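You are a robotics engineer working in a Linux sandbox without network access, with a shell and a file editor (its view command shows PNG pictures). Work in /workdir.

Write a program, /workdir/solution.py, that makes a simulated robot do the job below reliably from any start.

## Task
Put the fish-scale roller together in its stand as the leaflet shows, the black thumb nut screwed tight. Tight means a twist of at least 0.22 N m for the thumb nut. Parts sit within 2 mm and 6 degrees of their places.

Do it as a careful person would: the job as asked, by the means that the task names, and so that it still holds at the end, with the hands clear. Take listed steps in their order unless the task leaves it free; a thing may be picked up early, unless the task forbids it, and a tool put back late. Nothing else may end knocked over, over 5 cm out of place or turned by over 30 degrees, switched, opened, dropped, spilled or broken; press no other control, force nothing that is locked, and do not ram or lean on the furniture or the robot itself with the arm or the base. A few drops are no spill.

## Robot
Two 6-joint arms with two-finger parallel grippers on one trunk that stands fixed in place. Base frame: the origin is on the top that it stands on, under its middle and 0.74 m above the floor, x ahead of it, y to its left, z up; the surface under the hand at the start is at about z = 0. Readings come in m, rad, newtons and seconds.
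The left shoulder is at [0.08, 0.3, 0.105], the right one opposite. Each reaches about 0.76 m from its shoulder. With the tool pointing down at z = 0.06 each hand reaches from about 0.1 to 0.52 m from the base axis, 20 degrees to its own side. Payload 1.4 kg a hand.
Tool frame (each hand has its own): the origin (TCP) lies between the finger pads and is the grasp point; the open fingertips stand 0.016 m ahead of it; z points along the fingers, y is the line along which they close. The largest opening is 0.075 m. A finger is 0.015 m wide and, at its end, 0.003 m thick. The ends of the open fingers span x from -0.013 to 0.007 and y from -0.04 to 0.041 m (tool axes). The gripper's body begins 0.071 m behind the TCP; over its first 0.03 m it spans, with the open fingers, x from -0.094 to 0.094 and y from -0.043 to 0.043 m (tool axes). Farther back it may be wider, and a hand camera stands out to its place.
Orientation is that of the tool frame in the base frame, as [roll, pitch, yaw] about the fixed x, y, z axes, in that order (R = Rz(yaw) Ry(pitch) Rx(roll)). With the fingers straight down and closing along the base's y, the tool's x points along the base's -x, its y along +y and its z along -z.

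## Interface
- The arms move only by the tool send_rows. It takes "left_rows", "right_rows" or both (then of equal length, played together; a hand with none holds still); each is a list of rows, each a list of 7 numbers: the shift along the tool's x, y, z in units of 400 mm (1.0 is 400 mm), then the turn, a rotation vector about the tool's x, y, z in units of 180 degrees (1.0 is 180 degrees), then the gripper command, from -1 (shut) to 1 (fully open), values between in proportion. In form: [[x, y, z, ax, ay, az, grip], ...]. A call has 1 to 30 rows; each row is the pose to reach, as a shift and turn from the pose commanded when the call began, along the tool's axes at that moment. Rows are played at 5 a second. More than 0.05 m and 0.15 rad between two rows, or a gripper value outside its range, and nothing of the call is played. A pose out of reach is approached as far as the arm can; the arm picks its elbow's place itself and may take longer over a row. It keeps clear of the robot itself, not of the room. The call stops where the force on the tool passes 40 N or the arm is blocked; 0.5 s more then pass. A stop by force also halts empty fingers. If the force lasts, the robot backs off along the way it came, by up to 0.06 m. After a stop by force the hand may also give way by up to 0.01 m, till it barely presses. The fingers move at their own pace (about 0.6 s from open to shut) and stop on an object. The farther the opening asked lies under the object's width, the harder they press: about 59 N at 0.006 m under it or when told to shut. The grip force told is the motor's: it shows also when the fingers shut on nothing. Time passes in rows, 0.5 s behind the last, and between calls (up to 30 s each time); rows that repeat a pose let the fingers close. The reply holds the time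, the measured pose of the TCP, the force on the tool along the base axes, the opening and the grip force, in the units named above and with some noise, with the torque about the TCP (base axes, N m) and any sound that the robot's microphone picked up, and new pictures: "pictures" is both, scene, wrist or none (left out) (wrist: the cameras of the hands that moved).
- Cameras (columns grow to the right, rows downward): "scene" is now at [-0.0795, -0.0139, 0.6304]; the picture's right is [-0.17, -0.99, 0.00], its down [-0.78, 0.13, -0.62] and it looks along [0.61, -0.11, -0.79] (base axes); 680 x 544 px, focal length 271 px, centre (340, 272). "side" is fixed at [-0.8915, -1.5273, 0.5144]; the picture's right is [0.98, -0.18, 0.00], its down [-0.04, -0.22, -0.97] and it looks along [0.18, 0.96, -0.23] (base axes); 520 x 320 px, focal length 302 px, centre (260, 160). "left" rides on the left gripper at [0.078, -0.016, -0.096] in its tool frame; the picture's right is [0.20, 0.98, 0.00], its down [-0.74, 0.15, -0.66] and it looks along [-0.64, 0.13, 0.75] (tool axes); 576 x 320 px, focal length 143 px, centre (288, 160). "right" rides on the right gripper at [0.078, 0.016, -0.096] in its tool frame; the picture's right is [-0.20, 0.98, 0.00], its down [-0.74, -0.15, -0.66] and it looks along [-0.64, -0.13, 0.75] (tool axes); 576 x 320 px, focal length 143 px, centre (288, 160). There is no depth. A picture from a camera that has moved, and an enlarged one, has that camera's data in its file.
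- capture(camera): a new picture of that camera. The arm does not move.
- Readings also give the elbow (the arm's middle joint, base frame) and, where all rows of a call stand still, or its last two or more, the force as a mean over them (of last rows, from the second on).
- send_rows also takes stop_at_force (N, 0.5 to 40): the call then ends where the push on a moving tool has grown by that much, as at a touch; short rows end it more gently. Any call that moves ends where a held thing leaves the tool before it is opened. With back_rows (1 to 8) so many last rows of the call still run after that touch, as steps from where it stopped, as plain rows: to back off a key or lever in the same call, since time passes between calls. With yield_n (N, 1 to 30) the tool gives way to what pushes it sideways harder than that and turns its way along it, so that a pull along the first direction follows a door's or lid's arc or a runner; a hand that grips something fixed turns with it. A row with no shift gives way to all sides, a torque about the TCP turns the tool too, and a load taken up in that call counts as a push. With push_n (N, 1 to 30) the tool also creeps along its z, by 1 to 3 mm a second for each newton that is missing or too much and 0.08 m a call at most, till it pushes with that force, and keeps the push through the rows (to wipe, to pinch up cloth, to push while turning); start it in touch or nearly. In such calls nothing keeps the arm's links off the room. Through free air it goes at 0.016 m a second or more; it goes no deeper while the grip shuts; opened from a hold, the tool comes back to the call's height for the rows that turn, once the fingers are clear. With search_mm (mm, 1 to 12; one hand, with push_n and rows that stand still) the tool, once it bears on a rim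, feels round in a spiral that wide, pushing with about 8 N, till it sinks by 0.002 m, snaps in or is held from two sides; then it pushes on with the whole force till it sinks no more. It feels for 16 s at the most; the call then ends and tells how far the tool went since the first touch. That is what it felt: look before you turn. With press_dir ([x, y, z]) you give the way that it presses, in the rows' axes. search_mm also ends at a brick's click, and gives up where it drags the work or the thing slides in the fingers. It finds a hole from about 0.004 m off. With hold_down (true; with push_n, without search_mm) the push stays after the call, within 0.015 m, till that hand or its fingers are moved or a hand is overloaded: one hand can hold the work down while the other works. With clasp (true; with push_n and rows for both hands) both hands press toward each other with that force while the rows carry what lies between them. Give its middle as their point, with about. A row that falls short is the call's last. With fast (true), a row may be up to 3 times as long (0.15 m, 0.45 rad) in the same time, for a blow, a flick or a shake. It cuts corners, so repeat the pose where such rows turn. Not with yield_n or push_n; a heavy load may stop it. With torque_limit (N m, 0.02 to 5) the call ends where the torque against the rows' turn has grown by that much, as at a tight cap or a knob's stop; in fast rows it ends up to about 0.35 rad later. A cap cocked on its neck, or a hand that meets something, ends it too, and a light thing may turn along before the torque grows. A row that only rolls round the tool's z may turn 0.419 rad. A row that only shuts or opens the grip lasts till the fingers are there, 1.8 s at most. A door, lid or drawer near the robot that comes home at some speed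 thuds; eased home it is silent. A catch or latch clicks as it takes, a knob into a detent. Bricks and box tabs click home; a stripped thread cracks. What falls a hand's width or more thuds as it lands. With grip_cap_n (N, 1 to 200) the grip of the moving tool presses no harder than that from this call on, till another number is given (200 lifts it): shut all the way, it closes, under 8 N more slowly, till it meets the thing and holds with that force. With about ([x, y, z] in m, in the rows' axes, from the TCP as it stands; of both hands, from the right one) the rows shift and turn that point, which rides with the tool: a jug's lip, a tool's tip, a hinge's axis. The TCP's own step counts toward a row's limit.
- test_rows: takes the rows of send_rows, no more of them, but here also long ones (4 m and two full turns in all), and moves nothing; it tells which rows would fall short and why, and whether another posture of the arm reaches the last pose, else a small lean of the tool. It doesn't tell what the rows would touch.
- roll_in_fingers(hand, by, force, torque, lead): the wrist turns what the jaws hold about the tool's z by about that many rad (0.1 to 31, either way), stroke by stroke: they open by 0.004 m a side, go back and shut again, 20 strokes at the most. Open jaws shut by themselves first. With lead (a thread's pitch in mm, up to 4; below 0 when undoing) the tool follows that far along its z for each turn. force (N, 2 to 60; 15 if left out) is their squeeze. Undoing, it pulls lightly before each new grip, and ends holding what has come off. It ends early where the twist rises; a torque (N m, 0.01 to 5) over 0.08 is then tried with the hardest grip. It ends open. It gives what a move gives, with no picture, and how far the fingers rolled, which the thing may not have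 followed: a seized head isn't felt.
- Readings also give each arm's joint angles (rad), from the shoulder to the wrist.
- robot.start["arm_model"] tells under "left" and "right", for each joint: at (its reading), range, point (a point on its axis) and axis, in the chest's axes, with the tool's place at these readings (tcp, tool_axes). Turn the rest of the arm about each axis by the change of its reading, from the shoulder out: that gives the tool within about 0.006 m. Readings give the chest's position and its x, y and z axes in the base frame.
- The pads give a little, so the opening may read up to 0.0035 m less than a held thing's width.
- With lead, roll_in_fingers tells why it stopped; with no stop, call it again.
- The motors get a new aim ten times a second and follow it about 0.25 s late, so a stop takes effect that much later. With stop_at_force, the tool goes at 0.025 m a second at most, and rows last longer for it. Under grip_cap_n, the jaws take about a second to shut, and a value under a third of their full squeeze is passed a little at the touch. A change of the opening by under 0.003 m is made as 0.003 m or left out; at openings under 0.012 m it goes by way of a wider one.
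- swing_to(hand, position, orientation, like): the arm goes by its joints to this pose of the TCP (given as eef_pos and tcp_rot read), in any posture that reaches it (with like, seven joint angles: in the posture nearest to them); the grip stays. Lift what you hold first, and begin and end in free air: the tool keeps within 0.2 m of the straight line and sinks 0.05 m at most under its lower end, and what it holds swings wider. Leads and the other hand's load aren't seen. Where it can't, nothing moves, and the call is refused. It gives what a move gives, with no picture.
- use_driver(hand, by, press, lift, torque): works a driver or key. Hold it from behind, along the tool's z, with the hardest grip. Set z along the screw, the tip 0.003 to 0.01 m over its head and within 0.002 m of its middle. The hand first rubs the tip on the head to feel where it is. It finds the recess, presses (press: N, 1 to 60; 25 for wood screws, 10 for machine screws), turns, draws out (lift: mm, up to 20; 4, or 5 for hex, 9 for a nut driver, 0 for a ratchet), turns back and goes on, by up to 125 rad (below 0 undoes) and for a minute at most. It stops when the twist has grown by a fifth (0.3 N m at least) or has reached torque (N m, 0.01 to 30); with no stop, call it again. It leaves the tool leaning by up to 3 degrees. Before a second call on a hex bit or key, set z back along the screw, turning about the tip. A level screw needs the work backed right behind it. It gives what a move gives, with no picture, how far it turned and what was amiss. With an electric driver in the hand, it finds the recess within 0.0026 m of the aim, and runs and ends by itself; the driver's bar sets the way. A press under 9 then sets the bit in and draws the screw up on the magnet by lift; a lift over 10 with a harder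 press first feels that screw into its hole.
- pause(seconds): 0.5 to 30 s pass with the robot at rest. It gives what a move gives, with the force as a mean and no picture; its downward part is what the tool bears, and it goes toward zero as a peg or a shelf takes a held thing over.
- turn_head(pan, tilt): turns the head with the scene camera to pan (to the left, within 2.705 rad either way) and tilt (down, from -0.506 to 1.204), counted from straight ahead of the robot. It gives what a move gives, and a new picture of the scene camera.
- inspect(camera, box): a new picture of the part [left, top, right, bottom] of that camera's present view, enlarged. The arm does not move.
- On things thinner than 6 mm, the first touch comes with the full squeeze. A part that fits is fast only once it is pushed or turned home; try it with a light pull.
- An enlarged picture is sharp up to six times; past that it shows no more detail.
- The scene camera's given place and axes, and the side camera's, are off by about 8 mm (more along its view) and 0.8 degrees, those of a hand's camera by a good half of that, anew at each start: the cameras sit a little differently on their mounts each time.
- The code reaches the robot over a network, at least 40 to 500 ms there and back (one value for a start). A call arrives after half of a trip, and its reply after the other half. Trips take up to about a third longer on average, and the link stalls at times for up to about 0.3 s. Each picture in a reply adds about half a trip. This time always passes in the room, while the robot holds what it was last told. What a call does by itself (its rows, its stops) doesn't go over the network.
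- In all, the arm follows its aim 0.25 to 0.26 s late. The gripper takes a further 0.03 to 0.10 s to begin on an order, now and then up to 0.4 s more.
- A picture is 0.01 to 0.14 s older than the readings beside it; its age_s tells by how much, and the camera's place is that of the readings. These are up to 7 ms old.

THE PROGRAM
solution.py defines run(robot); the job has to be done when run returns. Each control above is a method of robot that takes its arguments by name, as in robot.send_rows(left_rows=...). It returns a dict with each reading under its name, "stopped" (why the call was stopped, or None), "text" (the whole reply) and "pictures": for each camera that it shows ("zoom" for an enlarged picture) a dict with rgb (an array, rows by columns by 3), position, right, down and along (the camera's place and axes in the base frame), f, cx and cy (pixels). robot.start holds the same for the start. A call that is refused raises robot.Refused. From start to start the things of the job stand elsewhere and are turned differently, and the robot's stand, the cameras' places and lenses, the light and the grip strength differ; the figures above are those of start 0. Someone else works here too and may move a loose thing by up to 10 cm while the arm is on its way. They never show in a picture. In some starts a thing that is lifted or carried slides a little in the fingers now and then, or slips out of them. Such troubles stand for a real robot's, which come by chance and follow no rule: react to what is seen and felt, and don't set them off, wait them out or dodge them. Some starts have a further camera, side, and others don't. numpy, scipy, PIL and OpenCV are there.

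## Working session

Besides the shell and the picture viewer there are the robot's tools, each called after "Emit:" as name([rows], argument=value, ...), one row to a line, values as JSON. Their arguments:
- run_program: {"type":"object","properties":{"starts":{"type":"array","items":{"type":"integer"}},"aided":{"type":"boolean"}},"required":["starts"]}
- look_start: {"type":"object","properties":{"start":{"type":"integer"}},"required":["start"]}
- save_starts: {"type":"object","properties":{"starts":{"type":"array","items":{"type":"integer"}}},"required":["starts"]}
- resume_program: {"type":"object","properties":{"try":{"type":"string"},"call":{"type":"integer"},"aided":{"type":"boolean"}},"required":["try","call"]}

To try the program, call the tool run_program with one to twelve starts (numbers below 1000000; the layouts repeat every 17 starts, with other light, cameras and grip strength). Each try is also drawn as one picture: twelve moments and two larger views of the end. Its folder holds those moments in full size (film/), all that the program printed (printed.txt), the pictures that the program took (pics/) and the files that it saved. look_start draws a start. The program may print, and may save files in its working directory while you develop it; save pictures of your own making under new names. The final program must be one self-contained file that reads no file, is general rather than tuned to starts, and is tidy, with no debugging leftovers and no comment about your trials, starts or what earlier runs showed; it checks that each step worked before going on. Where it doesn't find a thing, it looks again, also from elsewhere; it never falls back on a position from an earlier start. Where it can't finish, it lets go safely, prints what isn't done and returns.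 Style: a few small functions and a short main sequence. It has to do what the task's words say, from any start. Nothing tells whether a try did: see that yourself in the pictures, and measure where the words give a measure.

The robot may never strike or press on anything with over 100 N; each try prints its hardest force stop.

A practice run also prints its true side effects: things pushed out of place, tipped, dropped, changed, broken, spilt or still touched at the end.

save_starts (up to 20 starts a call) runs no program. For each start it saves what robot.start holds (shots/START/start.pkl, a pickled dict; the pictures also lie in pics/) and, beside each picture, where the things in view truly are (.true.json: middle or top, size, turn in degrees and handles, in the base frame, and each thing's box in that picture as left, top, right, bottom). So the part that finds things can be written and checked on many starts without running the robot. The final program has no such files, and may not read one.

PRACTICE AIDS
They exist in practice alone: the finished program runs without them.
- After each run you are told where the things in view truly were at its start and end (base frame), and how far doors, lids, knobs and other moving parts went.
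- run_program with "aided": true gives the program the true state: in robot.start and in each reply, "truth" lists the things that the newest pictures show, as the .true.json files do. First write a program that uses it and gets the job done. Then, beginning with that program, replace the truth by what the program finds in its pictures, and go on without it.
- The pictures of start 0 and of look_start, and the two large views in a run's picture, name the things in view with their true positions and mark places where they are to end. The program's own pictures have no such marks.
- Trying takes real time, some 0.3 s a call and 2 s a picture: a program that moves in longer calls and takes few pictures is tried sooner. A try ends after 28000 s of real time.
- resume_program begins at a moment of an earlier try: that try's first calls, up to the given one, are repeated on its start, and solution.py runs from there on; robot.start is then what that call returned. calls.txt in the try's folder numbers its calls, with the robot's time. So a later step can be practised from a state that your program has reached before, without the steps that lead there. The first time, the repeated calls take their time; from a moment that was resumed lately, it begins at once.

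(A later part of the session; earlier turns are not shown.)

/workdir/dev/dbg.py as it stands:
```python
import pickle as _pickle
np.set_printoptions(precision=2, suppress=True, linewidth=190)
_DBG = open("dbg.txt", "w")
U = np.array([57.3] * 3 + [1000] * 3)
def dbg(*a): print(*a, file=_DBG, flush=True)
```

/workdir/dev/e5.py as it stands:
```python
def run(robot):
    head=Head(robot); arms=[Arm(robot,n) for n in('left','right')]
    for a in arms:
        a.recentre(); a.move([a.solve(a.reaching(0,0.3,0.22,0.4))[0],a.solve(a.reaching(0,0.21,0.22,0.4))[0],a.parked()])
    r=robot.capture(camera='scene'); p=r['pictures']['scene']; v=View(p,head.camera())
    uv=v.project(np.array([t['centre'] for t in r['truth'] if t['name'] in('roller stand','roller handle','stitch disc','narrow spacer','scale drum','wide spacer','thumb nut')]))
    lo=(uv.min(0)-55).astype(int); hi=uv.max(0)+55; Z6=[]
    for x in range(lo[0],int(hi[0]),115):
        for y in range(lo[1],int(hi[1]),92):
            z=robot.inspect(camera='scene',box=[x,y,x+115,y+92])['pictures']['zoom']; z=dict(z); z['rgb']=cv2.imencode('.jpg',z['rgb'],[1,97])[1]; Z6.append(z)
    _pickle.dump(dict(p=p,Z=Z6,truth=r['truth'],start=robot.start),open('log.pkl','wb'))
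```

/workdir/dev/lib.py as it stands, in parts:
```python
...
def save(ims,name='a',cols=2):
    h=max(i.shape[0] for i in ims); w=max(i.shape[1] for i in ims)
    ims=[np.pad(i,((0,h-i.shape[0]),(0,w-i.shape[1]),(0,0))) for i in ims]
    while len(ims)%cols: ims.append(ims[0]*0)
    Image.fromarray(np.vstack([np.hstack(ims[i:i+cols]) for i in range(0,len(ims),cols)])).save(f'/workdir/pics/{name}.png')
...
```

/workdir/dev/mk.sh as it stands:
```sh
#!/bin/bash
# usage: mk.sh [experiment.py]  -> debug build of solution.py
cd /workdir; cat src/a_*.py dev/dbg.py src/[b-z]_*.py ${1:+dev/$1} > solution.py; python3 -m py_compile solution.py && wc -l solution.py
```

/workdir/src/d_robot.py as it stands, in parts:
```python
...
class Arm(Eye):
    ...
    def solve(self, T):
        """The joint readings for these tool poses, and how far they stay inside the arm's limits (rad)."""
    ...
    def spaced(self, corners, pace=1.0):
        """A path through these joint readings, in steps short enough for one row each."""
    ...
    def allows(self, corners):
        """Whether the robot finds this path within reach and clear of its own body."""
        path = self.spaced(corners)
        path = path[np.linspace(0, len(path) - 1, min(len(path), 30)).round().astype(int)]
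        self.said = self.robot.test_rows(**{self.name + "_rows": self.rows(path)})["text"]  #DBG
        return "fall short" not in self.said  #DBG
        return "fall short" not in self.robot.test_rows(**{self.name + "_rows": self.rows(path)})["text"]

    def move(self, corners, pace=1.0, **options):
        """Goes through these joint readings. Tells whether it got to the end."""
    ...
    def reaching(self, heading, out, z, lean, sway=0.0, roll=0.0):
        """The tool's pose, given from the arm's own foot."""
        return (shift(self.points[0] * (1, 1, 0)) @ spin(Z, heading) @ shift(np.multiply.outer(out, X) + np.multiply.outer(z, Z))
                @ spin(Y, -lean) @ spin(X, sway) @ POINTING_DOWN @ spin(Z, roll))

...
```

Emit:
run_program(starts=[0,1,2,3,4,5,6,7,8], aided=true)

```text
start 0: the program ran to its end; ended at 10 s after 14 calls; force stops 0; side effects: none; picture: runs/008_start0/film.png
truly, at the start (base frame, m): roller stand middle [0.311, 0.22, 0.023], turned -114.0 degrees; roller handle middle [0.484, -0.083, 0.086], turned -97.0 degrees; stitch disc middle [0.35, -0.19, 0.022], turned -95.0 degrees; narrow spacer middle [0.295, -0.08, 0.023], turned -95.0 degrees; scale drum middle [0.207, -0.1, 0.021], turned 101.0 degrees; wide spacer middle [0.173, -0.02, 0.016], turned -167.0 degrees; stitch disc middle [0.36, -0.085, 0.022], turned -95.0 degrees; thumb nut middle [0.216, -0.232, 0.019], turned 117.0 degrees; roller pan middle [0.334, -0.143, 0.016], turned -95.0 degrees; leaflet middle [0.651, 0.102, 0.133], turned -83.0 degrees; sprinkles jar middle [0.301, -0.608, 0.035], turned -93.0 degrees; garnish pan middle [0.503, -0.132, -0.247], turned -88.0 degrees
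truly, at the end (base frame, m): roller stand middle [0.311, 0.22, 0.023], turned -114.0 degrees; roller handle middle [0.484, -0.083, 0.086], turned -97.0 degrees; stitch disc middle [0.35, -0.19, 0.022], turned -95.0 degrees; narrow spacer middle [0.295, -0.08, 0.023], turned -95.0 degrees; scale drum middle [0.207, -0.1, 0.021], turned 101.0 degrees; wide spacer middle [0.173, -0.02, 0.016], turned -167.0 degrees; stitch disc middle [0.36, -0.085, 0.022], turned -95.0 degrees; thumb nut middle [0.216, -0.232, 0.019], turned 117.0 degrees; roller pan middle [0.334, -0.143, 0.016], turned -95.0 degrees

start 1: the program ran to its end; ended at 11 s after 14 calls; force stops 0; side effects: none; picture: runs/008_start1/film.png
truly, at the start (base frame, m): roller stand middle [0.148, 0.059, 0.023], turned -76.0 degrees; roller handle middle [0.504, -0.048, 0.086], turned 19.0 degrees; stitch disc middle [0.439, -0.174, 0.022], turned -59.0 degrees; narrow spacer middle [0.33, -0.117, 0.023], turned -59.0 degrees; scale drum middle [0.184, -0.141, 0.013], turned 140.0 degrees; wide spacer middle [0.307, -0.328, 0.016], turned 132.0 degrees; stitch disc middle [0.386, -0.084, 0.022], turned -59.0 degrees; thumb nut middle [0.244, -0.327, 0.01], turned 10.0 degrees; leaflet middle [0.475, 0.32, 0.133], turned -59.0 degrees; roller pan middle [0.399, -0.146, 0.016], turned -59.0 degrees; sprinkles jar middle [0.568, -0.604, 0.035], turned -64.0 degrees; pond cake middle [0.348, 0.185, -0.221], turned -59.0 degrees; garnish pan middle [0.512, -0.09, -0.247], turned -59.0 degrees
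truly, at the end (base frame, m): roller stand middle [0.148, 0.059, 0.023], turned -76.0 degrees; roller handle middle [0.504, -0.048, 0.086], turned 19.0 degrees; stitch disc middle [0.439, -0.174, 0.022], turned -59.0 degrees; narrow spacer middle [0.33, -0.117, 0.023], turned -59.0 degrees; scale drum middle [0.184, -0.141, 0.013], turned 140.0 degrees; wide spacer middle [0.307, -0.328, 0.016], turned 132.0 degrees; stitch disc middle [0.386, -0.084, 0.022], turned -59.0 degrees; thumb nut middle [0.244, -0.327, 0.01], turned 10.0 degrees; roller pan middle [0.399, -0.146, 0.016], turned -59.0 degrees; leaflet middle [0.475, 0.32, 0.133], turned -59.0 degrees

start 2: the program ran to its end; ended at 13 s after 14 calls; force stops 0; side effects: none; picture: runs/008_start2/film.png
truly, at the start (base frame, m): roller stand middle [0.223, 0.208, 0.023], turned 0.0 degrees; roller handle middle [0.542, -0.137, 0.017], turned 1.0 degrees; stitch disc middle [0.348, -0.202, 0.022], turned -89.0 degrees; narrow spacer middle [0.282, -0.098, 0.023], turned -89.0 degrees; scale drum middle [0.148, -0.214, 0.02], turned -71.0 degrees; wide spacer middle [0.133, -0.146, 0.008], turned 171.0 degrees; stitch disc middle [0.347, -0.097, 0.022], turned -89.0 degrees; thumb nut middle [0.114, -0.074, 0.01], turned 81.0 degrees; roller pan middle [0.327, -0.157, 0.016], turned -89.0 degrees; leaflet middle [0.621, 0.152, 0.133], turned -87.0 degrees; sprinkles jar middle [0.243, -0.638, 0.035], turned -94.0 degrees
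truly, at the end (base frame, m): roller stand middle [0.223, 0.208, 0.023], turned 0.0 degrees; roller handle middle [0.542, -0.137, 0.017], turned 1.0 degrees; stitch disc middle [0.348, -0.202, 0.022], turned -89.0 degrees; narrow spacer middle [0.282, -0.098, 0.023], turned -89.0 degrees; scale drum middle [0.148, -0.214, 0.02], turned -71.0 degrees; wide spacer middle [0.133, -0.146, 0.008], turned 171.0 degrees; stitch disc middle [0.347, -0.097, 0.022], turned -89.0 degrees; thumb nut middle [0.114, -0.074, 0.01], turned 81.0 degrees; roller pan middle [0.327, -0.157, 0.016], turned -89.0 degrees

start 3: the program ran to its end; ended at 10 s after 14 calls; force stops 0; side effects: none; picture: runs/008_start3/film.png
truly, at the start (base frame, m): roller stand middle [0.221, 0.172, 0.023], turned -23.0 degrees; roller handle middle [0.566, 0.039, 0.016], turned 13.0 degrees; stitch disc middle [0.388, -0.12, 0.022], turned -77.0 degrees; narrow spacer middle [0.301, -0.032, 0.023], turned -77.0 degrees; scale drum middle [0.24, -0.245, 0.02], turned -5.0 degrees; wide spacer middle [0.293, -0.2, 0.02], turned 100.0 degrees; stitch disc middle [0.364, -0.017, 0.022], turned -77.0 degrees; thumb nut middle [0.131, -0.034, 0.01], turned -49.0 degrees; leaflet middle [0.58, 0.273, 0.133], turned -79.0 degrees; roller pan middle [0.358, -0.08, 0.016], turned -77.0 degrees; sprinkles jar middle [0.379, -0.568, 0.035], turned -82.0 degrees; pond cake middle [0.41, 0.25, -0.221], turned -77.0 degrees; garnish pan middle [0.482, -0.062, -0.247], turned -77.0 degrees
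truly, at the end (base frame, m): roller stand middle [0.221, 0.172, 0.023], turned -23.0 degrees; roller handle middle [0.566, 0.039, 0.016], turned 13.0 degrees; stitch disc middle [0.388, -0.12, 0.022], turned -77.0 degrees; narrow spacer middle [0.301, -0.032, 0.023], turned -77.0 degrees; scale drum middle [0.24, -0.245, 0.02], turned -5.0 degrees; wide spacer middle [0.293, -0.2, 0.02], turned 100.0 degrees; stitch disc middle [0.364, -0.017, 0.022], turned -77.0 degrees; thumb nut middle [0.131, -0.034, 0.01], turned -49.0 degrees; roller pan middle [0.358, -0.08, 0.016], turned -77.0 degrees; leaflet middle [0.58, 0.273, 0.133], turned -79.0 degrees

start 4: the program ran to its end; ended at 13 s after 14 calls; force stops 0; side effects: none; picture: runs/008_start4/film.png
truly, at the start (base frame, m): roller stand middle [0.221, 0.152, 0.023], turned 113.0 degrees; roller handle middle [0.463, 0.019, 0.09], turned 47.0 degrees; stitch disc middle [0.365, -0.124, 0.022], turned -89.0 degrees; narrow spacer middle [0.298, -0.02, 0.023], turned -89.0 degrees; scale drum middle [0.233, -0.095, 0.026], turned 52.0 degrees; wide spacer middle [0.165, -0.117, 0.008], turned 128.0 degrees; stitch disc middle [0.363, -0.019, 0.022], turned -89.0 degrees; thumb nut middle [0.197, -0.217, 0.01], turned 50.0 degrees; roller pan middle [0.344, -0.08, 0.016], turned -89.0 degrees; leaflet middle [0.626, 0.145, 0.133], turned -78.0 degrees; sprinkles jar middle [0.331, -0.574, 0.035], turned -88.0 degrees; pond cake middle [0.451, 0.235, -0.221], turned -83.0 degrees; garnish pan middle [0.489, -0.082, -0.247], turned -83.0 degrees
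truly, at the end (base frame, m): roller stand middle [0.221, 0.152, 0.023], turned 113.0 degrees; roller handle middle [0.463, 0.019, 0.09], turned 47.0 degrees; stitch disc middle [0.365, -0.124, 0.022], turned -89.0 degrees; narrow spacer middle [0.298, -0.02, 0.023], turned -89.0 degrees; scale drum middle [0.233, -0.095, 0.026], turned 52.0 degrees; wide spacer middle [0.165, -0.117, 0.008], turned 128.0 degrees; stitch disc middle [0.363, -0.019, 0.022], turned -89.0 degrees; thumb nut middle [0.197, -0.217, 0.01], turned 50.0 degrees; roller pan middle [0.344, -0.08, 0.016], turned -89.0 degrees

start 5: the program ran to its end; ended at 13 s after 14 calls; force stops 0; side effects: none; picture: runs/008_start5/film.png
truly, at the start (base frame, m): roller stand middle [0.219, 0.135, 0.023], turned -97.0 degrees; roller handle middle [0.421, -0.1, 0.09], turned -124.0 degrees; stitch disc middle [0.346, -0.235, 0.022], turned -96.0 degrees; narrow spacer middle [0.292, -0.124, 0.023], turned -96.0 degrees; scale drum middle [0.141, -0.068, 0.013], turned -143.0 degrees; wide spacer middle [0.128, -0.166, 0.008], turned -53.0 degrees; stitch disc middle [0.357, -0.13, 0.022], turned -96.0 degrees; thumb nut middle [0.187, -0.187, 0.019], turned 56.0 degrees; roller pan middle [0.331, -0.188, 0.016], turned -96.0 degrees; leaflet middle [0.654, 0.135, 0.133], turned -102.0 degrees; sprinkles jar middle [0.19, -0.656, 0.035], turned -101.0 degrees
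truly, at the end (base frame, m): roller stand middle [0.219, 0.135, 0.023], turned -97.0 degrees; roller handle middle [0.421, -0.1, 0.09], turned -124.0 degrees; stitch disc middle [0.346, -0.235, 0.022], turned -96.0 degrees; narrow spacer middle [0.292, -0.124, 0.023], turned -96.0 degrees; scale drum middle [0.141, -0.068, 0.013], turned -143.0 degrees; wide spacer middle [0.128, -0.166, 0.008], turned -53.0 degrees; stitch disc middle [0.357, -0.13, 0.022], turned -96.0 degrees; thumb nut middle [0.187, -0.187, 0.019], turned 56.0 degrees; roller pan middle [0.331, -0.188, 0.016], turned -96.0 degrees

start 6: the program ran to its end; ended at 11 s after 14 calls; force stops 0; side effects: none; picture: runs/008_start6/film.png
truly, at the start (base frame, m): roller stand middle [0.263, 0.157, 0.023], turned 11.0 degrees; roller handle middle [0.392, -0.167, 0.09], turned 62.0 degrees; stitch disc middle [0.332, -0.166, 0.022], turned -83.0 degrees; narrow spacer middle [0.254, -0.071, 0.023], turned -83.0 degrees; scale drum middle [0.139, -0.184, 0.022], turned 73.0 degrees; wide spacer middle [0.127, -0.093, 0.015], turned -122.0 degrees; stitch disc middle [0.318, -0.062, 0.022], turned -83.0 degrees; thumb nut middle [0.22, -0.22, 0.018], turned 64.0 degrees; roller pan middle [0.306, -0.124, 0.016], turned -83.0 degrees; leaflet middle [0.601, 0.12, 0.133], turned -84.0 degrees; sprinkles jar middle [0.295, -0.635, 0.035], turned -91.0 degrees
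truly, at the end (base frame, m): roller stand middle [0.263, 0.157, 0.023], turned 11.0 degrees; roller handle middle [0.392, -0.167, 0.09], turned 62.0 degrees; stitch disc middle [0.332, -0.166, 0.022], turned -83.0 degrees; narrow spacer middle [0.254, -0.071, 0.023], turned -83.0 degrees; scale drum middle [0.139, -0.184, 0.022], turned 73.0 degrees; wide spacer middle [0.127, -0.093, 0.015], turned -122.0 degrees; stitch disc middle [0.318, -0.062, 0.022], turned -83.0 degrees; thumb nut middle [0.22, -0.22, 0.018], turned 64.0 degrees; roller pan middle [0.306, -0.124, 0.016], turned -83.0 degrees

start 7: the program ran to its end; ended at 12 s after 14 calls; force stops 0; side effects: none; picture: runs/008_start7/film.png
truly, at the start (base frame, m): roller stand middle [0.223, 0.312, 0.023], turned -105.0 degrees; roller handle middle [0.553, -0.165, 0.016], turned -87.0 degrees; stitch disc middle [0.349, -0.136, 0.022], turned -90.0 degrees; narrow spacer middle [0.284, -0.031, 0.023], turned -90.0 degrees; scale drum middle [0.267, -0.14, 0.021], turned -111.0 degrees; wide spacer middle [0.129, -0.084, 0.008], turned -107.0 degrees; stitch disc middle [0.349, -0.031, 0.022], turned -90.0 degrees; thumb nut middle [0.272, -0.221, 0.014], turned 138.0 degrees; leaflet middle [0.607, 0.191, 0.133], turned -88.0 degrees; roller pan middle [0.329, -0.091, 0.016], turned -90.0 degrees; sprinkles jar middle [0.24, -0.571, 0.035], turned -95.0 degrees; garnish pan middle [0.454, -0.101, -0.247], turned -90.0 degrees
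truly, at the end (base frame, m): roller stand middle [0.223, 0.312, 0.023], turned -105.0 degrees; roller handle middle [0.553, -0.165, 0.016], turned -87.0 degrees; stitch disc middle [0.349, -0.136, 0.022], turned -90.0 degrees; narrow spacer middle [0.284, -0.031, 0.023], turned -90.0 degrees; scale drum middle [0.267, -0.14, 0.021], turned -111.0 degrees; wide spacer middle [0.129, -0.084, 0.008], turned -107.0 degrees; stitch disc middle [0.349, -0.031, 0.022], turned -90.0 degrees; thumb nut middle [0.272, -0.221, 0.014], turned 138.0 degrees; roller pan middle [0.329, -0.091, 0.016], turned -90.0 degrees

start 8: the program ran to its end; ended at 12 s after 14 calls; force stops 0; side effects: none; picture: runs/008_start8/film.png
truly, at the start (base frame, m): roller stand middle [0.334, 0.237, 0.023], turned -152.0 degrees; roller handle middle [0.548, -0.076, 0.055], turned -99.0 degrees; stitch disc middle [0.365, -0.174, 0.022], turned -95.0 degrees; narrow spacer middle [0.309, -0.064, 0.023], turned -95.0 degrees; scale drum middle [0.189, -0.132, 0.027], turned 174.0 degrees; wide spacer middle [0.239, -0.223, 0.019], turned -151.0 degrees; stitch disc middle [0.374, -0.069, 0.022], turned -95.0 degrees; thumb nut middle [0.123, -0.094, 0.01], turned -64.0 degrees; roller pan middle [0.349, -0.127, 0.016], turned -95.0 degrees; sprinkles jar middle [0.194, -0.564, 0.035], turned -103.0 degrees; leaflet middle [0.685, 0.059, 0.133], turned -98.0 degrees; pond cake middle [0.521, 0.186, -0.221], turned -98.0 degrees; garnish pan middle [0.475, -0.13, -0.247], turned -98.0 degrees
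truly, at the end (base frame, m): roller stand middle [0.334, 0.237, 0.023], turned -152.0 degrees; roller handle middle [0.548, -0.076, 0.055], turned -99.0 degrees; stitch disc middle [0.365, -0.174, 0.022], turned -95.0 degrees; narrow spacer middle [0.309, -0.064, 0.023], turned -95.0 degrees; scale drum middle [0.189, -0.132, 0.027], turned 174.0 degrees; wide spacer middle [0.239, -0.223, 0.019], turned -151.0 degrees; stitch disc middle [0.374, -0.069, 0.022], turned -95.0 degrees; thumb nut middle [0.123, -0.094, 0.01], turned -64.0 degrees; roller pan middle [0.349, -0.127, 0.016], turned -95.0 degrees
```

```bash
cd /workdir/dev; cat >> e5.py <<'E'
    H=[]; L,R=arms
    R.move([R.solve(R.reaching(-0.3,0.45,0.25,0.7))[0]])
    for a in arms:
        for s in [1]*14+[-1]*22+[1]*14:
            a.move([a.aim+0.003*s]); H.append((a.name,a.aim,a.q,a.force,a.torque))
    S=[]; rng=np.random.default_rng(int(abs(head.mount[0,3])*1e5))
    while len(S)<70:
        T=L.reaching(rng.uniform(-1.9,0.3),rng.uniform(0.08,0.36),rng.uniform(0.01,0.22),rng.uniform(-0.5,1.2),rng.uniform(-.8,.8),rng.uniform(-2,2)); q,room=L.solve(T)
        if room>0.05:
            path=L.spaced([q]); path=path[np.linspace(0,len(path)-1,min(len(path),30)).round().astype(int)]
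            ok=L.allows([q]); S.append((path,ok,L.said))
    _pickle.dump(dict(H=H,S=S),open('exp.pkl','wb'))
E
./mk.sh e5.py
```

```text
428 solution.py
```

Emit:
run_program(starts=[9,10,11,12,13,14,15,16], aided=true)

```text
start 9: the program ran to its end; ended at 104 s after 185 calls; force stops 0; side effects: none; picture: runs/009_start9/film.png
truly, at the start (base frame, m): roller stand middle [0.332, 0.243, 0.023], turned 180.0 degrees; roller handle middle [0.449, -0.015, 0.086], turned 134.0 degrees; stitch disc middle [0.298, -0.121, 0.022], turned -104.0 degrees; narrow spacer middle [0.261, -0.003, 0.023], turned -104.0 degrees; scale drum middle [0.232, -0.067, 0.021], turned 50.0 degrees; wide spacer middle [0.151, -0.116, 0.016], turned 143.0 degrees; stitch disc middle [0.324, -0.019, 0.022], turned -104.0 degrees; thumb nut middle [0.219, -0.153, 0.019], turned 173.0 degrees; roller pan middle [0.29, -0.072, 0.016], turned -104.0 degrees; leaflet middle [0.658, 0.105, 0.133], turned -96.0 degrees; sprinkles jar middle [0.157, -0.563, 0.035], turned -105.0 degrees; garnish pan middle [0.452, -0.139, -0.247], turned -100.0 degrees
truly, at the end (base frame, m): roller stand middle [0.332, 0.243, 0.023], turned 180.0 degrees; roller handle middle [0.449, -0.015, 0.086], turned 134.0 degrees; stitch disc middle [0.298, -0.121, 0.022], turned -104.0 degrees; narrow spacer middle [0.261, -0.003, 0.023], turned -104.0 degrees; scale drum middle [0.232, -0.067, 0.021], turned 50.0 degrees; wide spacer middle [0.151, -0.116, 0.016], turned 143.0 degrees; stitch disc middle [0.324, -0.019, 0.022], turned -104.0 degrees; thumb nut middle [0.219, -0.153, 0.019], turned 173.0 degrees; roller pan middle [0.29, -0.072, 0.016], turned -104.0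 degrees; leaflet middle [0.658, 0.105, 0.133], turned -96.0 degrees

start 10: the program ran to its end; ended at 119 s after 185 calls; force stops 0; side effects: none; picture: runs/009_start10/film.png
truly, at the start (base frame, m): roller stand middle [0.193, 0.142, 0.023], turned -158.0 degrees; roller handle middle [0.46, -0.087, 0.086], turned -84.0 degrees; stitch disc middle [0.321, -0.157, 0.022], turned -102.0 degrees; narrow spacer middle [0.278, -0.041, 0.023], turned -102.0 degrees; scale drum middle [0.232, -0.152, 0.021], turned 119.0 degrees; wide spacer middle [0.118, -0.036, 0.008], turned 1.0 degrees; stitch disc middle [0.342, -0.054, 0.022], turned -102.0 degrees; thumb nut middle [0.094, -0.118, 0.01], turned 55.0 degrees; roller pan middle [0.31, -0.109, 0.016], turned -102.0 degrees; leaflet middle [0.656, 0.178, 0.133], turned -101.0 degrees; sprinkles jar middle [0.125, -0.561, 0.035], turned -107.0 degrees; pond cake middle [0.495, 0.169, -0.221], turned -102.0 degrees; garnish pan middle [0.43, -0.144, -0.247], turned -102.0 degrees; fin pan middle [0.56, 0.483, -0.226], turned -102.0 degrees
truly, at the end (base frame, m): roller stand middle [0.193, 0.142, 0.023], turned -158.0 degrees; roller handle middle [0.46, -0.087, 0.086], turned -84.0 degrees; stitch disc middle [0.321, -0.157, 0.022], turned -102.0 degrees; narrow spacer middle [0.278, -0.041, 0.023], turned -102.0 degrees; scale drum middle [0.232, -0.152, 0.021], turned 119.0 degrees; wide spacer middle [0.118, -0.036, 0.008], turned 1.0 degrees; stitch disc middle [0.342, -0.054, 0.022], turned -102.0 degrees; thumb nut middle [0.094, -0.118, 0.01], turned 55.0 degrees; roller pan middle [0.31, -0.109, 0.016], turned -102.0 degrees; leaflet middle [0.656, 0.178, 0.133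], turned -101.0 degrees

start 11: the program ran to its end; ended at 105 s after 185 calls; force stops 0; side effects: none; picture: runs/009_start11/film.png
truly, at the start (base frame, m): roller stand middle [0.282, 0.282, 0.023], turned -125.0 degrees; roller handle middle [0.269, -0.155, 0.09], turned -101.0 degrees; stitch disc middle [0.333, -0.154, 0.022], turned -99.0 degrees; narrow spacer middle [0.285, -0.04, 0.023], turned -99.0 degrees; scale drum middle [0.143, -0.033, 0.013], turned 68.0 degrees; wide spacer middle [0.141, -0.202, 0.017], turned 143.0 degrees; stitch disc middle [0.349, -0.05, 0.022], turned -99.0 degrees; thumb nut middle [0.182, -0.116, 0.018], turned -3.0 degrees; roller pan middle [0.32, -0.106, 0.016], turned -99.0 degrees; leaflet middle [0.664, 0.11, 0.133], turned -98.0 degrees; sprinkles jar middle [0.155, -0.566, 0.035], turned -104.0 degrees
truly, at the end (base frame, m): roller stand middle [0.282, 0.282, 0.023], turned -125.0 degrees; roller handle middle [0.269, -0.155, 0.09], turned -101.0 degrees; stitch disc middle [0.333, -0.154, 0.022], turned -99.0 degrees; narrow spacer middle [0.285, -0.04, 0.023], turned -99.0 degrees; scale drum middle [0.143, -0.033, 0.013], turned 68.0 degrees; wide spacer middle [0.141, -0.202, 0.017], turned 143.0 degrees; stitch disc middle [0.349, -0.05, 0.022], turned -99.0 degrees; thumb nut middle [0.182, -0.116, 0.018], turned -3.0 degrees; roller pan middle [0.32, -0.106, 0.016], turned -99.0 degrees; leaflet middle [0.664, 0.11, 0.133], turned -98.0 degrees

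start 12: the program ran to its end; ended at 134 s after 185 calls; force stops 0; side effects: none; picture: runs/009_start12/film.png
truly, at the start (base frame, m): roller stand middle [0.236, 0.151, 0.023], turned 143.0 degrees; roller handle middle [0.474, -0.135, 0.09], turned -168.0 degrees; stitch disc middle [0.387, -0.118, 0.022], turned -77.0 degrees; narrow spacer middle [0.3, -0.03, 0.023], turned -77.0 degrees; scale drum middle [0.194, -0.16, 0.021], turned 172.0 degrees; wide spacer middle [0.299, -0.171, 0.016], turned 10.0 degrees; stitch disc middle [0.364, -0.016, 0.022], turned -77.0 degrees; thumb nut middle [0.116, -0.077, 0.01], turned -142.0 degrees; leaflet middle [0.561, 0.307, 0.133], turned -78.0 degrees; roller pan middle [0.358, -0.079, 0.016], turned -77.0 degrees; sprinkles jar middle [0.375, -0.567, 0.035], turned -82.0 degrees
truly, at the end (base frame, m): roller stand middle [0.236, 0.151, 0.023], turned 143.0 degrees; roller handle middle [0.474, -0.135, 0.09], turned -168.0 degrees; stitch disc middle [0.387, -0.118, 0.022], turned -77.0 degrees; narrow spacer middle [0.3, -0.03, 0.023], turned -77.0 degrees; scale drum middle [0.194, -0.16, 0.021], turned 172.0 degrees; wide spacer middle [0.299, -0.171, 0.016], turned 10.0 degrees; stitch disc middle [0.364, -0.016, 0.022], turned -77.0 degrees; thumb nut middle [0.116, -0.077, 0.01], turned -142.0 degrees; roller pan middle [0.358, -0.079, 0.016], turned -77.0 degrees; leaflet middle [0.561, 0.307, 0.133], turned -78.0 degrees

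start 13: the program ran to its end; ended at 97 s after 185 calls; force stops 0; side effects: none; picture: runs/009_start13/film.png
truly, at the start (base frame, m): roller stand middle [0.237, 0.145, 0.023], turned 48.0 degrees; roller handle middle [0.46, -0.227, 0.09], turned 78.0 degrees; stitch disc middle [0.357, -0.218, 0.022], turned -89.0 degrees; narrow spacer middle [0.29, -0.114, 0.023], turned -89.0 degrees; scale drum middle [0.195, -0.067, 0.027], turned 140.0 degrees; wide spacer middle [0.15, -0.283, 0.008], turned 7.0 degrees; stitch disc middle [0.355, -0.113, 0.022], turned -89.0 degrees; thumb nut middle [0.123, -0.146, 0.01], turned -103.0 degrees; roller pan middle [0.336, -0.173, 0.016], turned -89.0 degrees; leaflet middle [0.609, 0.181, 0.133], turned -95.0 degrees; garnish pan middle [0.461, -0.182, -0.247], turned -89.0 degrees; pond cake middle [0.457, 0.138, -0.221], turned -89.0 degrees; sprinkles jar middle [0.253, -0.655, 0.035], turned -94.0 degrees; fin pan middle [0.453, 0.458, -0.226], turned -89.0 degrees
truly, at the end (base frame, m): roller stand middle [0.237, 0.145, 0.023], turned 48.0 degrees; roller handle middle [0.46, -0.227, 0.09], turned 78.0 degrees; stitch disc middle [0.357, -0.218, 0.022], turned -89.0 degrees; narrow spacer middle [0.29, -0.114, 0.023], turned -89.0 degrees; scale drum middle [0.195, -0.067, 0.027], turned 140.0 degrees; wide spacer middle [0.15, -0.283, 0.008], turned 7.0 degrees; stitch disc middle [0.355, -0.113, 0.022], turned -89.0 degrees; thumb nut middle [0.123, -0.146, 0.01], turned -103.0 degrees; roller pan middle [0.336, -0.173, 0.016], turned -89.0 degrees; leaflet middle [0.609, 0.181, 0.133], turned -95.0 degrees

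start 14: the program ran to its end; ended at 119 s after 185 calls; force stops 0; side effects: none; picture: runs/009_start14/film.png
truly, at the start (base frame, m): roller stand middle [0.235, 0.142, 0.023], turned 106.0 degrees; roller handle middle [0.469, -0.042, 0.086], turned -21.0 degrees; stitch disc middle [0.353, -0.116, 0.022], turned -86.0 degrees; narrow spacer middle [0.281, -0.016, 0.023], turned -86.0 degrees; scale drum middle [0.153, -0.115, 0.02], turned 118.0 degrees; wide spacer middle [0.254, -0.183, 0.019], turned -36.0 degrees; stitch disc middle [0.346, -0.011, 0.022], turned -86.0 degrees; thumb nut middle [0.288, -0.121, 0.018], turned -86.0 degrees; leaflet middle [0.624, 0.244, 0.133], turned -90.0 degrees; roller pan middle [0.33, -0.073, 0.016], turned -86.0 degrees; sprinkles jar middle [0.317, -0.589, 0.035], turned -92.0 degrees; garnish pan middle [0.504, -0.107, -0.247], turned -87.0 degrees
truly, at the end (base frame, m): roller stand middle [0.235, 0.142, 0.023], turned 106.0 degrees; roller handle middle [0.469, -0.042, 0.086], turned -21.0 degrees; stitch disc middle [0.353, -0.116, 0.022], turned -86.0 degrees; narrow spacer middle [0.281, -0.016, 0.023], turned -86.0 degrees; scale drum middle [0.153, -0.115, 0.02], turned 118.0 degrees; wide spacer middle [0.254, -0.183, 0.019], turned -36.0 degrees; stitch disc middle [0.346, -0.011, 0.022], turned -86.0 degrees; thumb nut middle [0.288, -0.121, 0.018], turned -86.0 degrees; roller pan middle [0.33, -0.073, 0.016], turned -86.0 degrees

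start 15: the program ran to its end; ended at 100 s after 192 calls; force stops 0; side effects: none; picture: runs/009_start15/film.png
truly, at the start (base frame, m): roller stand middle [0.26, 0.172, 0.023], turned -64.0 degrees; roller handle middle [0.449, -0.144, 0.09], turned -18.0 degrees; stitch disc middle [0.352, -0.248, 0.022], turned -94.0 degrees; narrow spacer middle [0.294, -0.139, 0.023], turned -94.0 degrees; scale drum middle [0.181, -0.225, 0.026], turned -22.0 degrees; wide spacer middle [0.193, -0.325, 0.008], turned 55.0 degrees; stitch disc middle [0.358, -0.143, 0.022], turned -94.0 degrees; thumb nut middle [0.1, -0.123, 0.01], turned -147.0 degrees; roller pan middle [0.334, -0.201, 0.016], turned -94.0 degrees; leaflet middle [0.653, 0.084, 0.133], turned -92.0 degrees; sprinkles jar middle [0.213, -0.675, 0.035], turned -99.0 degrees
truly, at the end (base frame, m): roller stand middle [0.26, 0.172, 0.023], turned -64.0 degrees; roller handle middle [0.449, -0.144, 0.09], turned -18.0 degrees; stitch disc middle [0.352, -0.248, 0.022], turned -94.0 degrees; narrow spacer middle [0.294, -0.139, 0.023], turned -94.0 degrees; scale drum middle [0.181, -0.225, 0.026], turned -22.0 degrees; wide spacer middle [0.193, -0.325, 0.008], turned 55.0 degrees; stitch disc middle [0.358, -0.143, 0.022], turned -94.0 degrees; thumb nut middle [0.1, -0.123, 0.01], turned -147.0 degrees; roller pan middle [0.334, -0.201, 0.016], turned -94.0 degrees; leaflet middle [0.653, 0.084, 0.133], turned -92.0 degrees

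start 16: the program ran to its end; ended at 100 s after 182 calls; force stops 0; side effects: none; picture: runs/009_start16/film.png
truly, at the start (base frame, m): roller stand middle [0.241, 0.12, 0.023], turned 55.0 degrees; roller handle middle [0.503, -0.119, 0.016], turned -4.0 degrees; stitch disc middle [0.297, -0.183, 0.022], turned -94.0 degrees; narrow spacer middle [0.239, -0.074, 0.023], turned -94.0 degrees; scale drum middle [0.078, -0.106, 0.013], turned 179.0 degrees; wide spacer middle [0.231, -0.13, 0.016], turned 113.0 degrees; stitch disc middle [0.304, -0.078, 0.022], turned -94.0 degrees; thumb nut middle [0.111, -0.037, 0.014], turned -30.0 degrees; roller pan middle [0.28, -0.137, 0.016], turned -94.0 degrees; leaflet middle [0.583, 0.113, 0.133], turned -93.0 degrees; sprinkles jar middle [0.157, -0.622, 0.035], turned -99.0 degrees
truly, at the end (base frame, m): roller stand middle [0.241, 0.12, 0.023], turned 55.0 degrees; roller handle middle [0.503, -0.119, 0.016], turned -4.0 degrees; stitch disc middle [0.297, -0.183, 0.022], turned -94.0 degrees; narrow spacer middle [0.239, -0.074, 0.023], turned -94.0 degrees; scale drum middle [0.078, -0.106, 0.013], turned 179.0 degrees; wide spacer middle [0.231, -0.13, 0.016], turned 113.0 degrees; stitch disc middle [0.304, -0.078, 0.022], turned -94.0 degrees; thumb nut middle [0.111, -0.037, 0.014], turned -30.0 degrees; roller pan middle [0.28, -0.137, 0.016], turned -94.0 degrees; leaflet middle [0.583, 0.113, 0.133], turned -93.0 degrees
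```

```bash
cd /workdir/dev; cat > h1.py <<'E'
from lib import *
import collections,re
im=np.full((4*230,6*260,3),255,np.uint8); cols=[(255,0,0),(0,150,0),(0,0,255),(0,0,0)]
for k,s in enumerate(range(9,17)):
    D=pickle.load(open(f'../runs/009_start{s}/exp.pkl','rb'))
    for a,side in enumerate(('left','right')):
        A=np.array([h[1] for h in D['H'] if h[0]==side]); Q=np.array([h[2] for h in D['H'] if h[0]==side]); lag=(A-Q)*1000
        up=np.r_[lag[10:14],lag[46:50]].mean(0); dn=lag[26:36].mean(0)
        print(s,side,'play',(up-dn)/2,'sag',(up+dn)/2,'maxjump',abs(np.diff(Q,axis=0)).max(0)*1000)
        for j in range(6):
            P=np.c_[j*260+5+np.arange(50)*5,(a*2+k//4)*230+130-(Q[:,j]-A[0,j])*2500].astype(np.int32)
            cv2.polylines(im,[P],False,cols[k%4],1,cv2.LINE_AA)
            P=np.c_[j*260+5+np.arange(50)*5,(a*2+k//4)*230+130-(A[:,j]-A[0,j])*2500].astype(np.int32)
            cv2.polylines(im,[P],False,(190,190,190),1,cv2.LINE_AA)
save([im],cols=1)
print(collections.Counter(re.sub(r'[\d.]+','N',x[2])[:260] for x in D['S']).most_common(4))
print([x[2] for x in D['S'] if not x[1]][0])
E
python3 h1.py
```

```text
9 left play [4.48 6.31 7.84 9.06 6.99 4.3 ] sag [ 0.23  1.72 -3.23 -0.44 -0.85  0.25] maxjump [11. 10.  9.  9. 11. 14.]
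9 right play [ 4.26 12.98  2.46  8.22  5.8   5.5 ] sag [-0.16 -0.59 -5.69 -0.17 -0.5   0.43] maxjump [ 7.  9. 16. 10.  9.  9.]
10 left play [2.8  4.85 8.3  7.86 5.2  4.54] sag [ 1.4   0.57 -2.52 -0.39  0.11  0.55] maxjump [11.  9.  9.  7. 10. 11.]
10 right play [ 3.83 10.56  3.56  5.84  3.77  5.37] sag [ 0.97  0.37 -5.53  0.56  0.26 -0.09] maxjump [ 7. 12. 14. 12.  9. 11.]
11 left play [2.59 5.23 9.96 7.26 3.67 3.57] sag [-0.76  1.2  -4.16  0.65 -0.91 -0.32] maxjump [ 9.  9.  9. 11. 10. 12.]
11 right play [ 3.04 13.74  2.81  6.15  6.54  4.49] sag [ 0.31 -1.86 -1.3   0.1   0.17  0.42] maxjump [ 7.  9. 23.  9.  9.  9.]
12 left play [4.68 4.26 9.72 6.05 6.77 3.61] sag [ 0.3   0.95 -2.6  -0.91 -0.36  0.74] maxjump [10.  9.  7.  9. 11. 10.]
12 right play [ 4.54 13.04  3.64  6.99  6.07  4.36] sag [-0.03 -1.78 -3.55  1.01  0.05  0.2 ] maxjump [ 7.  9. 12. 10.  9.  9.]
13 left play [4.45 4.76 8.5  7.11 6.32 5.32] sag [ 1.98 -2.04 -0.41 -1.74  1.43  1.32] maxjump [ 8. 12. 11.  9.  7. 11.]
13 right play [ 5.39 11.49  3.81  4.95  7.11  5.31] sag [-1.39 -1.21 -2.55  0.05 -2.04  0.01] maxjump [ 7. 10. 13. 14. 11. 11.]
14 left play [4.7  5.13 9.09 7.06 7.25 5.41] sag [ 0.65 -1.79 -1.34 -0.41  1.47  0.55] maxjump [11.  9.  7.  7.  7. 12.]
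14 right play [ 5.23 13.36  0.81  7.8   5.9   5.86] sag [-0.53 -0.53 -4.9   2.27 -1.12 -0.3 ] maxjump [ 7.  9. 14.  9. 13.  9.]
15 left play [5.18 5.49 8.57 6.85 7.86 6.07] sag [ 0.41  0.67 -1.65 -0.73  0.49  0.08] maxjump [11.  9.  9. 11. 12. 11.]
15 right play [ 4.08 13.3  -2.01  8.11  5.52  4.35] sag [ 0.36 -1.26 -2.83 -0.67  0.62 -1.09] maxjump [ 7. 12. 13. 12. 10.  7.]
16 left play [ 4.46  3.84 10.46  7.67  8.82  5.34] sag [ 1.88  0.51 -3.59 -0.92 -0.15  2.77] maxjump [ 9.  8. 10.  6. 13. 10.]
16 right play [ 3.91 13.73  0.45  8.27  6.56  4.4 ] sag [-0.46 -0.88 -4.61  0.13 -0.83  0.89] maxjump [ 7. 11. 18. 13.  7.  9.]
[('every row is in reach', 49), ("left hand would fall short: row N, N (row N: the arm would meet the robot's body; short by N m and N rad; no clear posture reaches the last pose from here; it does with the tool turned by [-N, N, N] rad about the base axes)", 3), ("left hand would fall short: row N, N, N, N, N, N (row N: the arm would meet the robot's body; short by N m and N rad; no clear posture reaches the last pose from here)", 2), ("left hand would fall short: row N, N, N (row N: the arm would meet the robot's body; short by N m and N rad; no clear posture reaches the last pose from here; it does with the tool turned by [-N, N, -N] rad about the base axes)", 2)]
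left hand would fall short: row 17, 18, 19, 20, 21, 22, 23, 24, 25, 26 (row 17: the arm would meet the robot's body; short by 0.005 m and 0.07 rad; no clear posture reaches the last pose from here; it does with the tool turned by [0.052, 0.209, 0.157] rad about the base axes)
```

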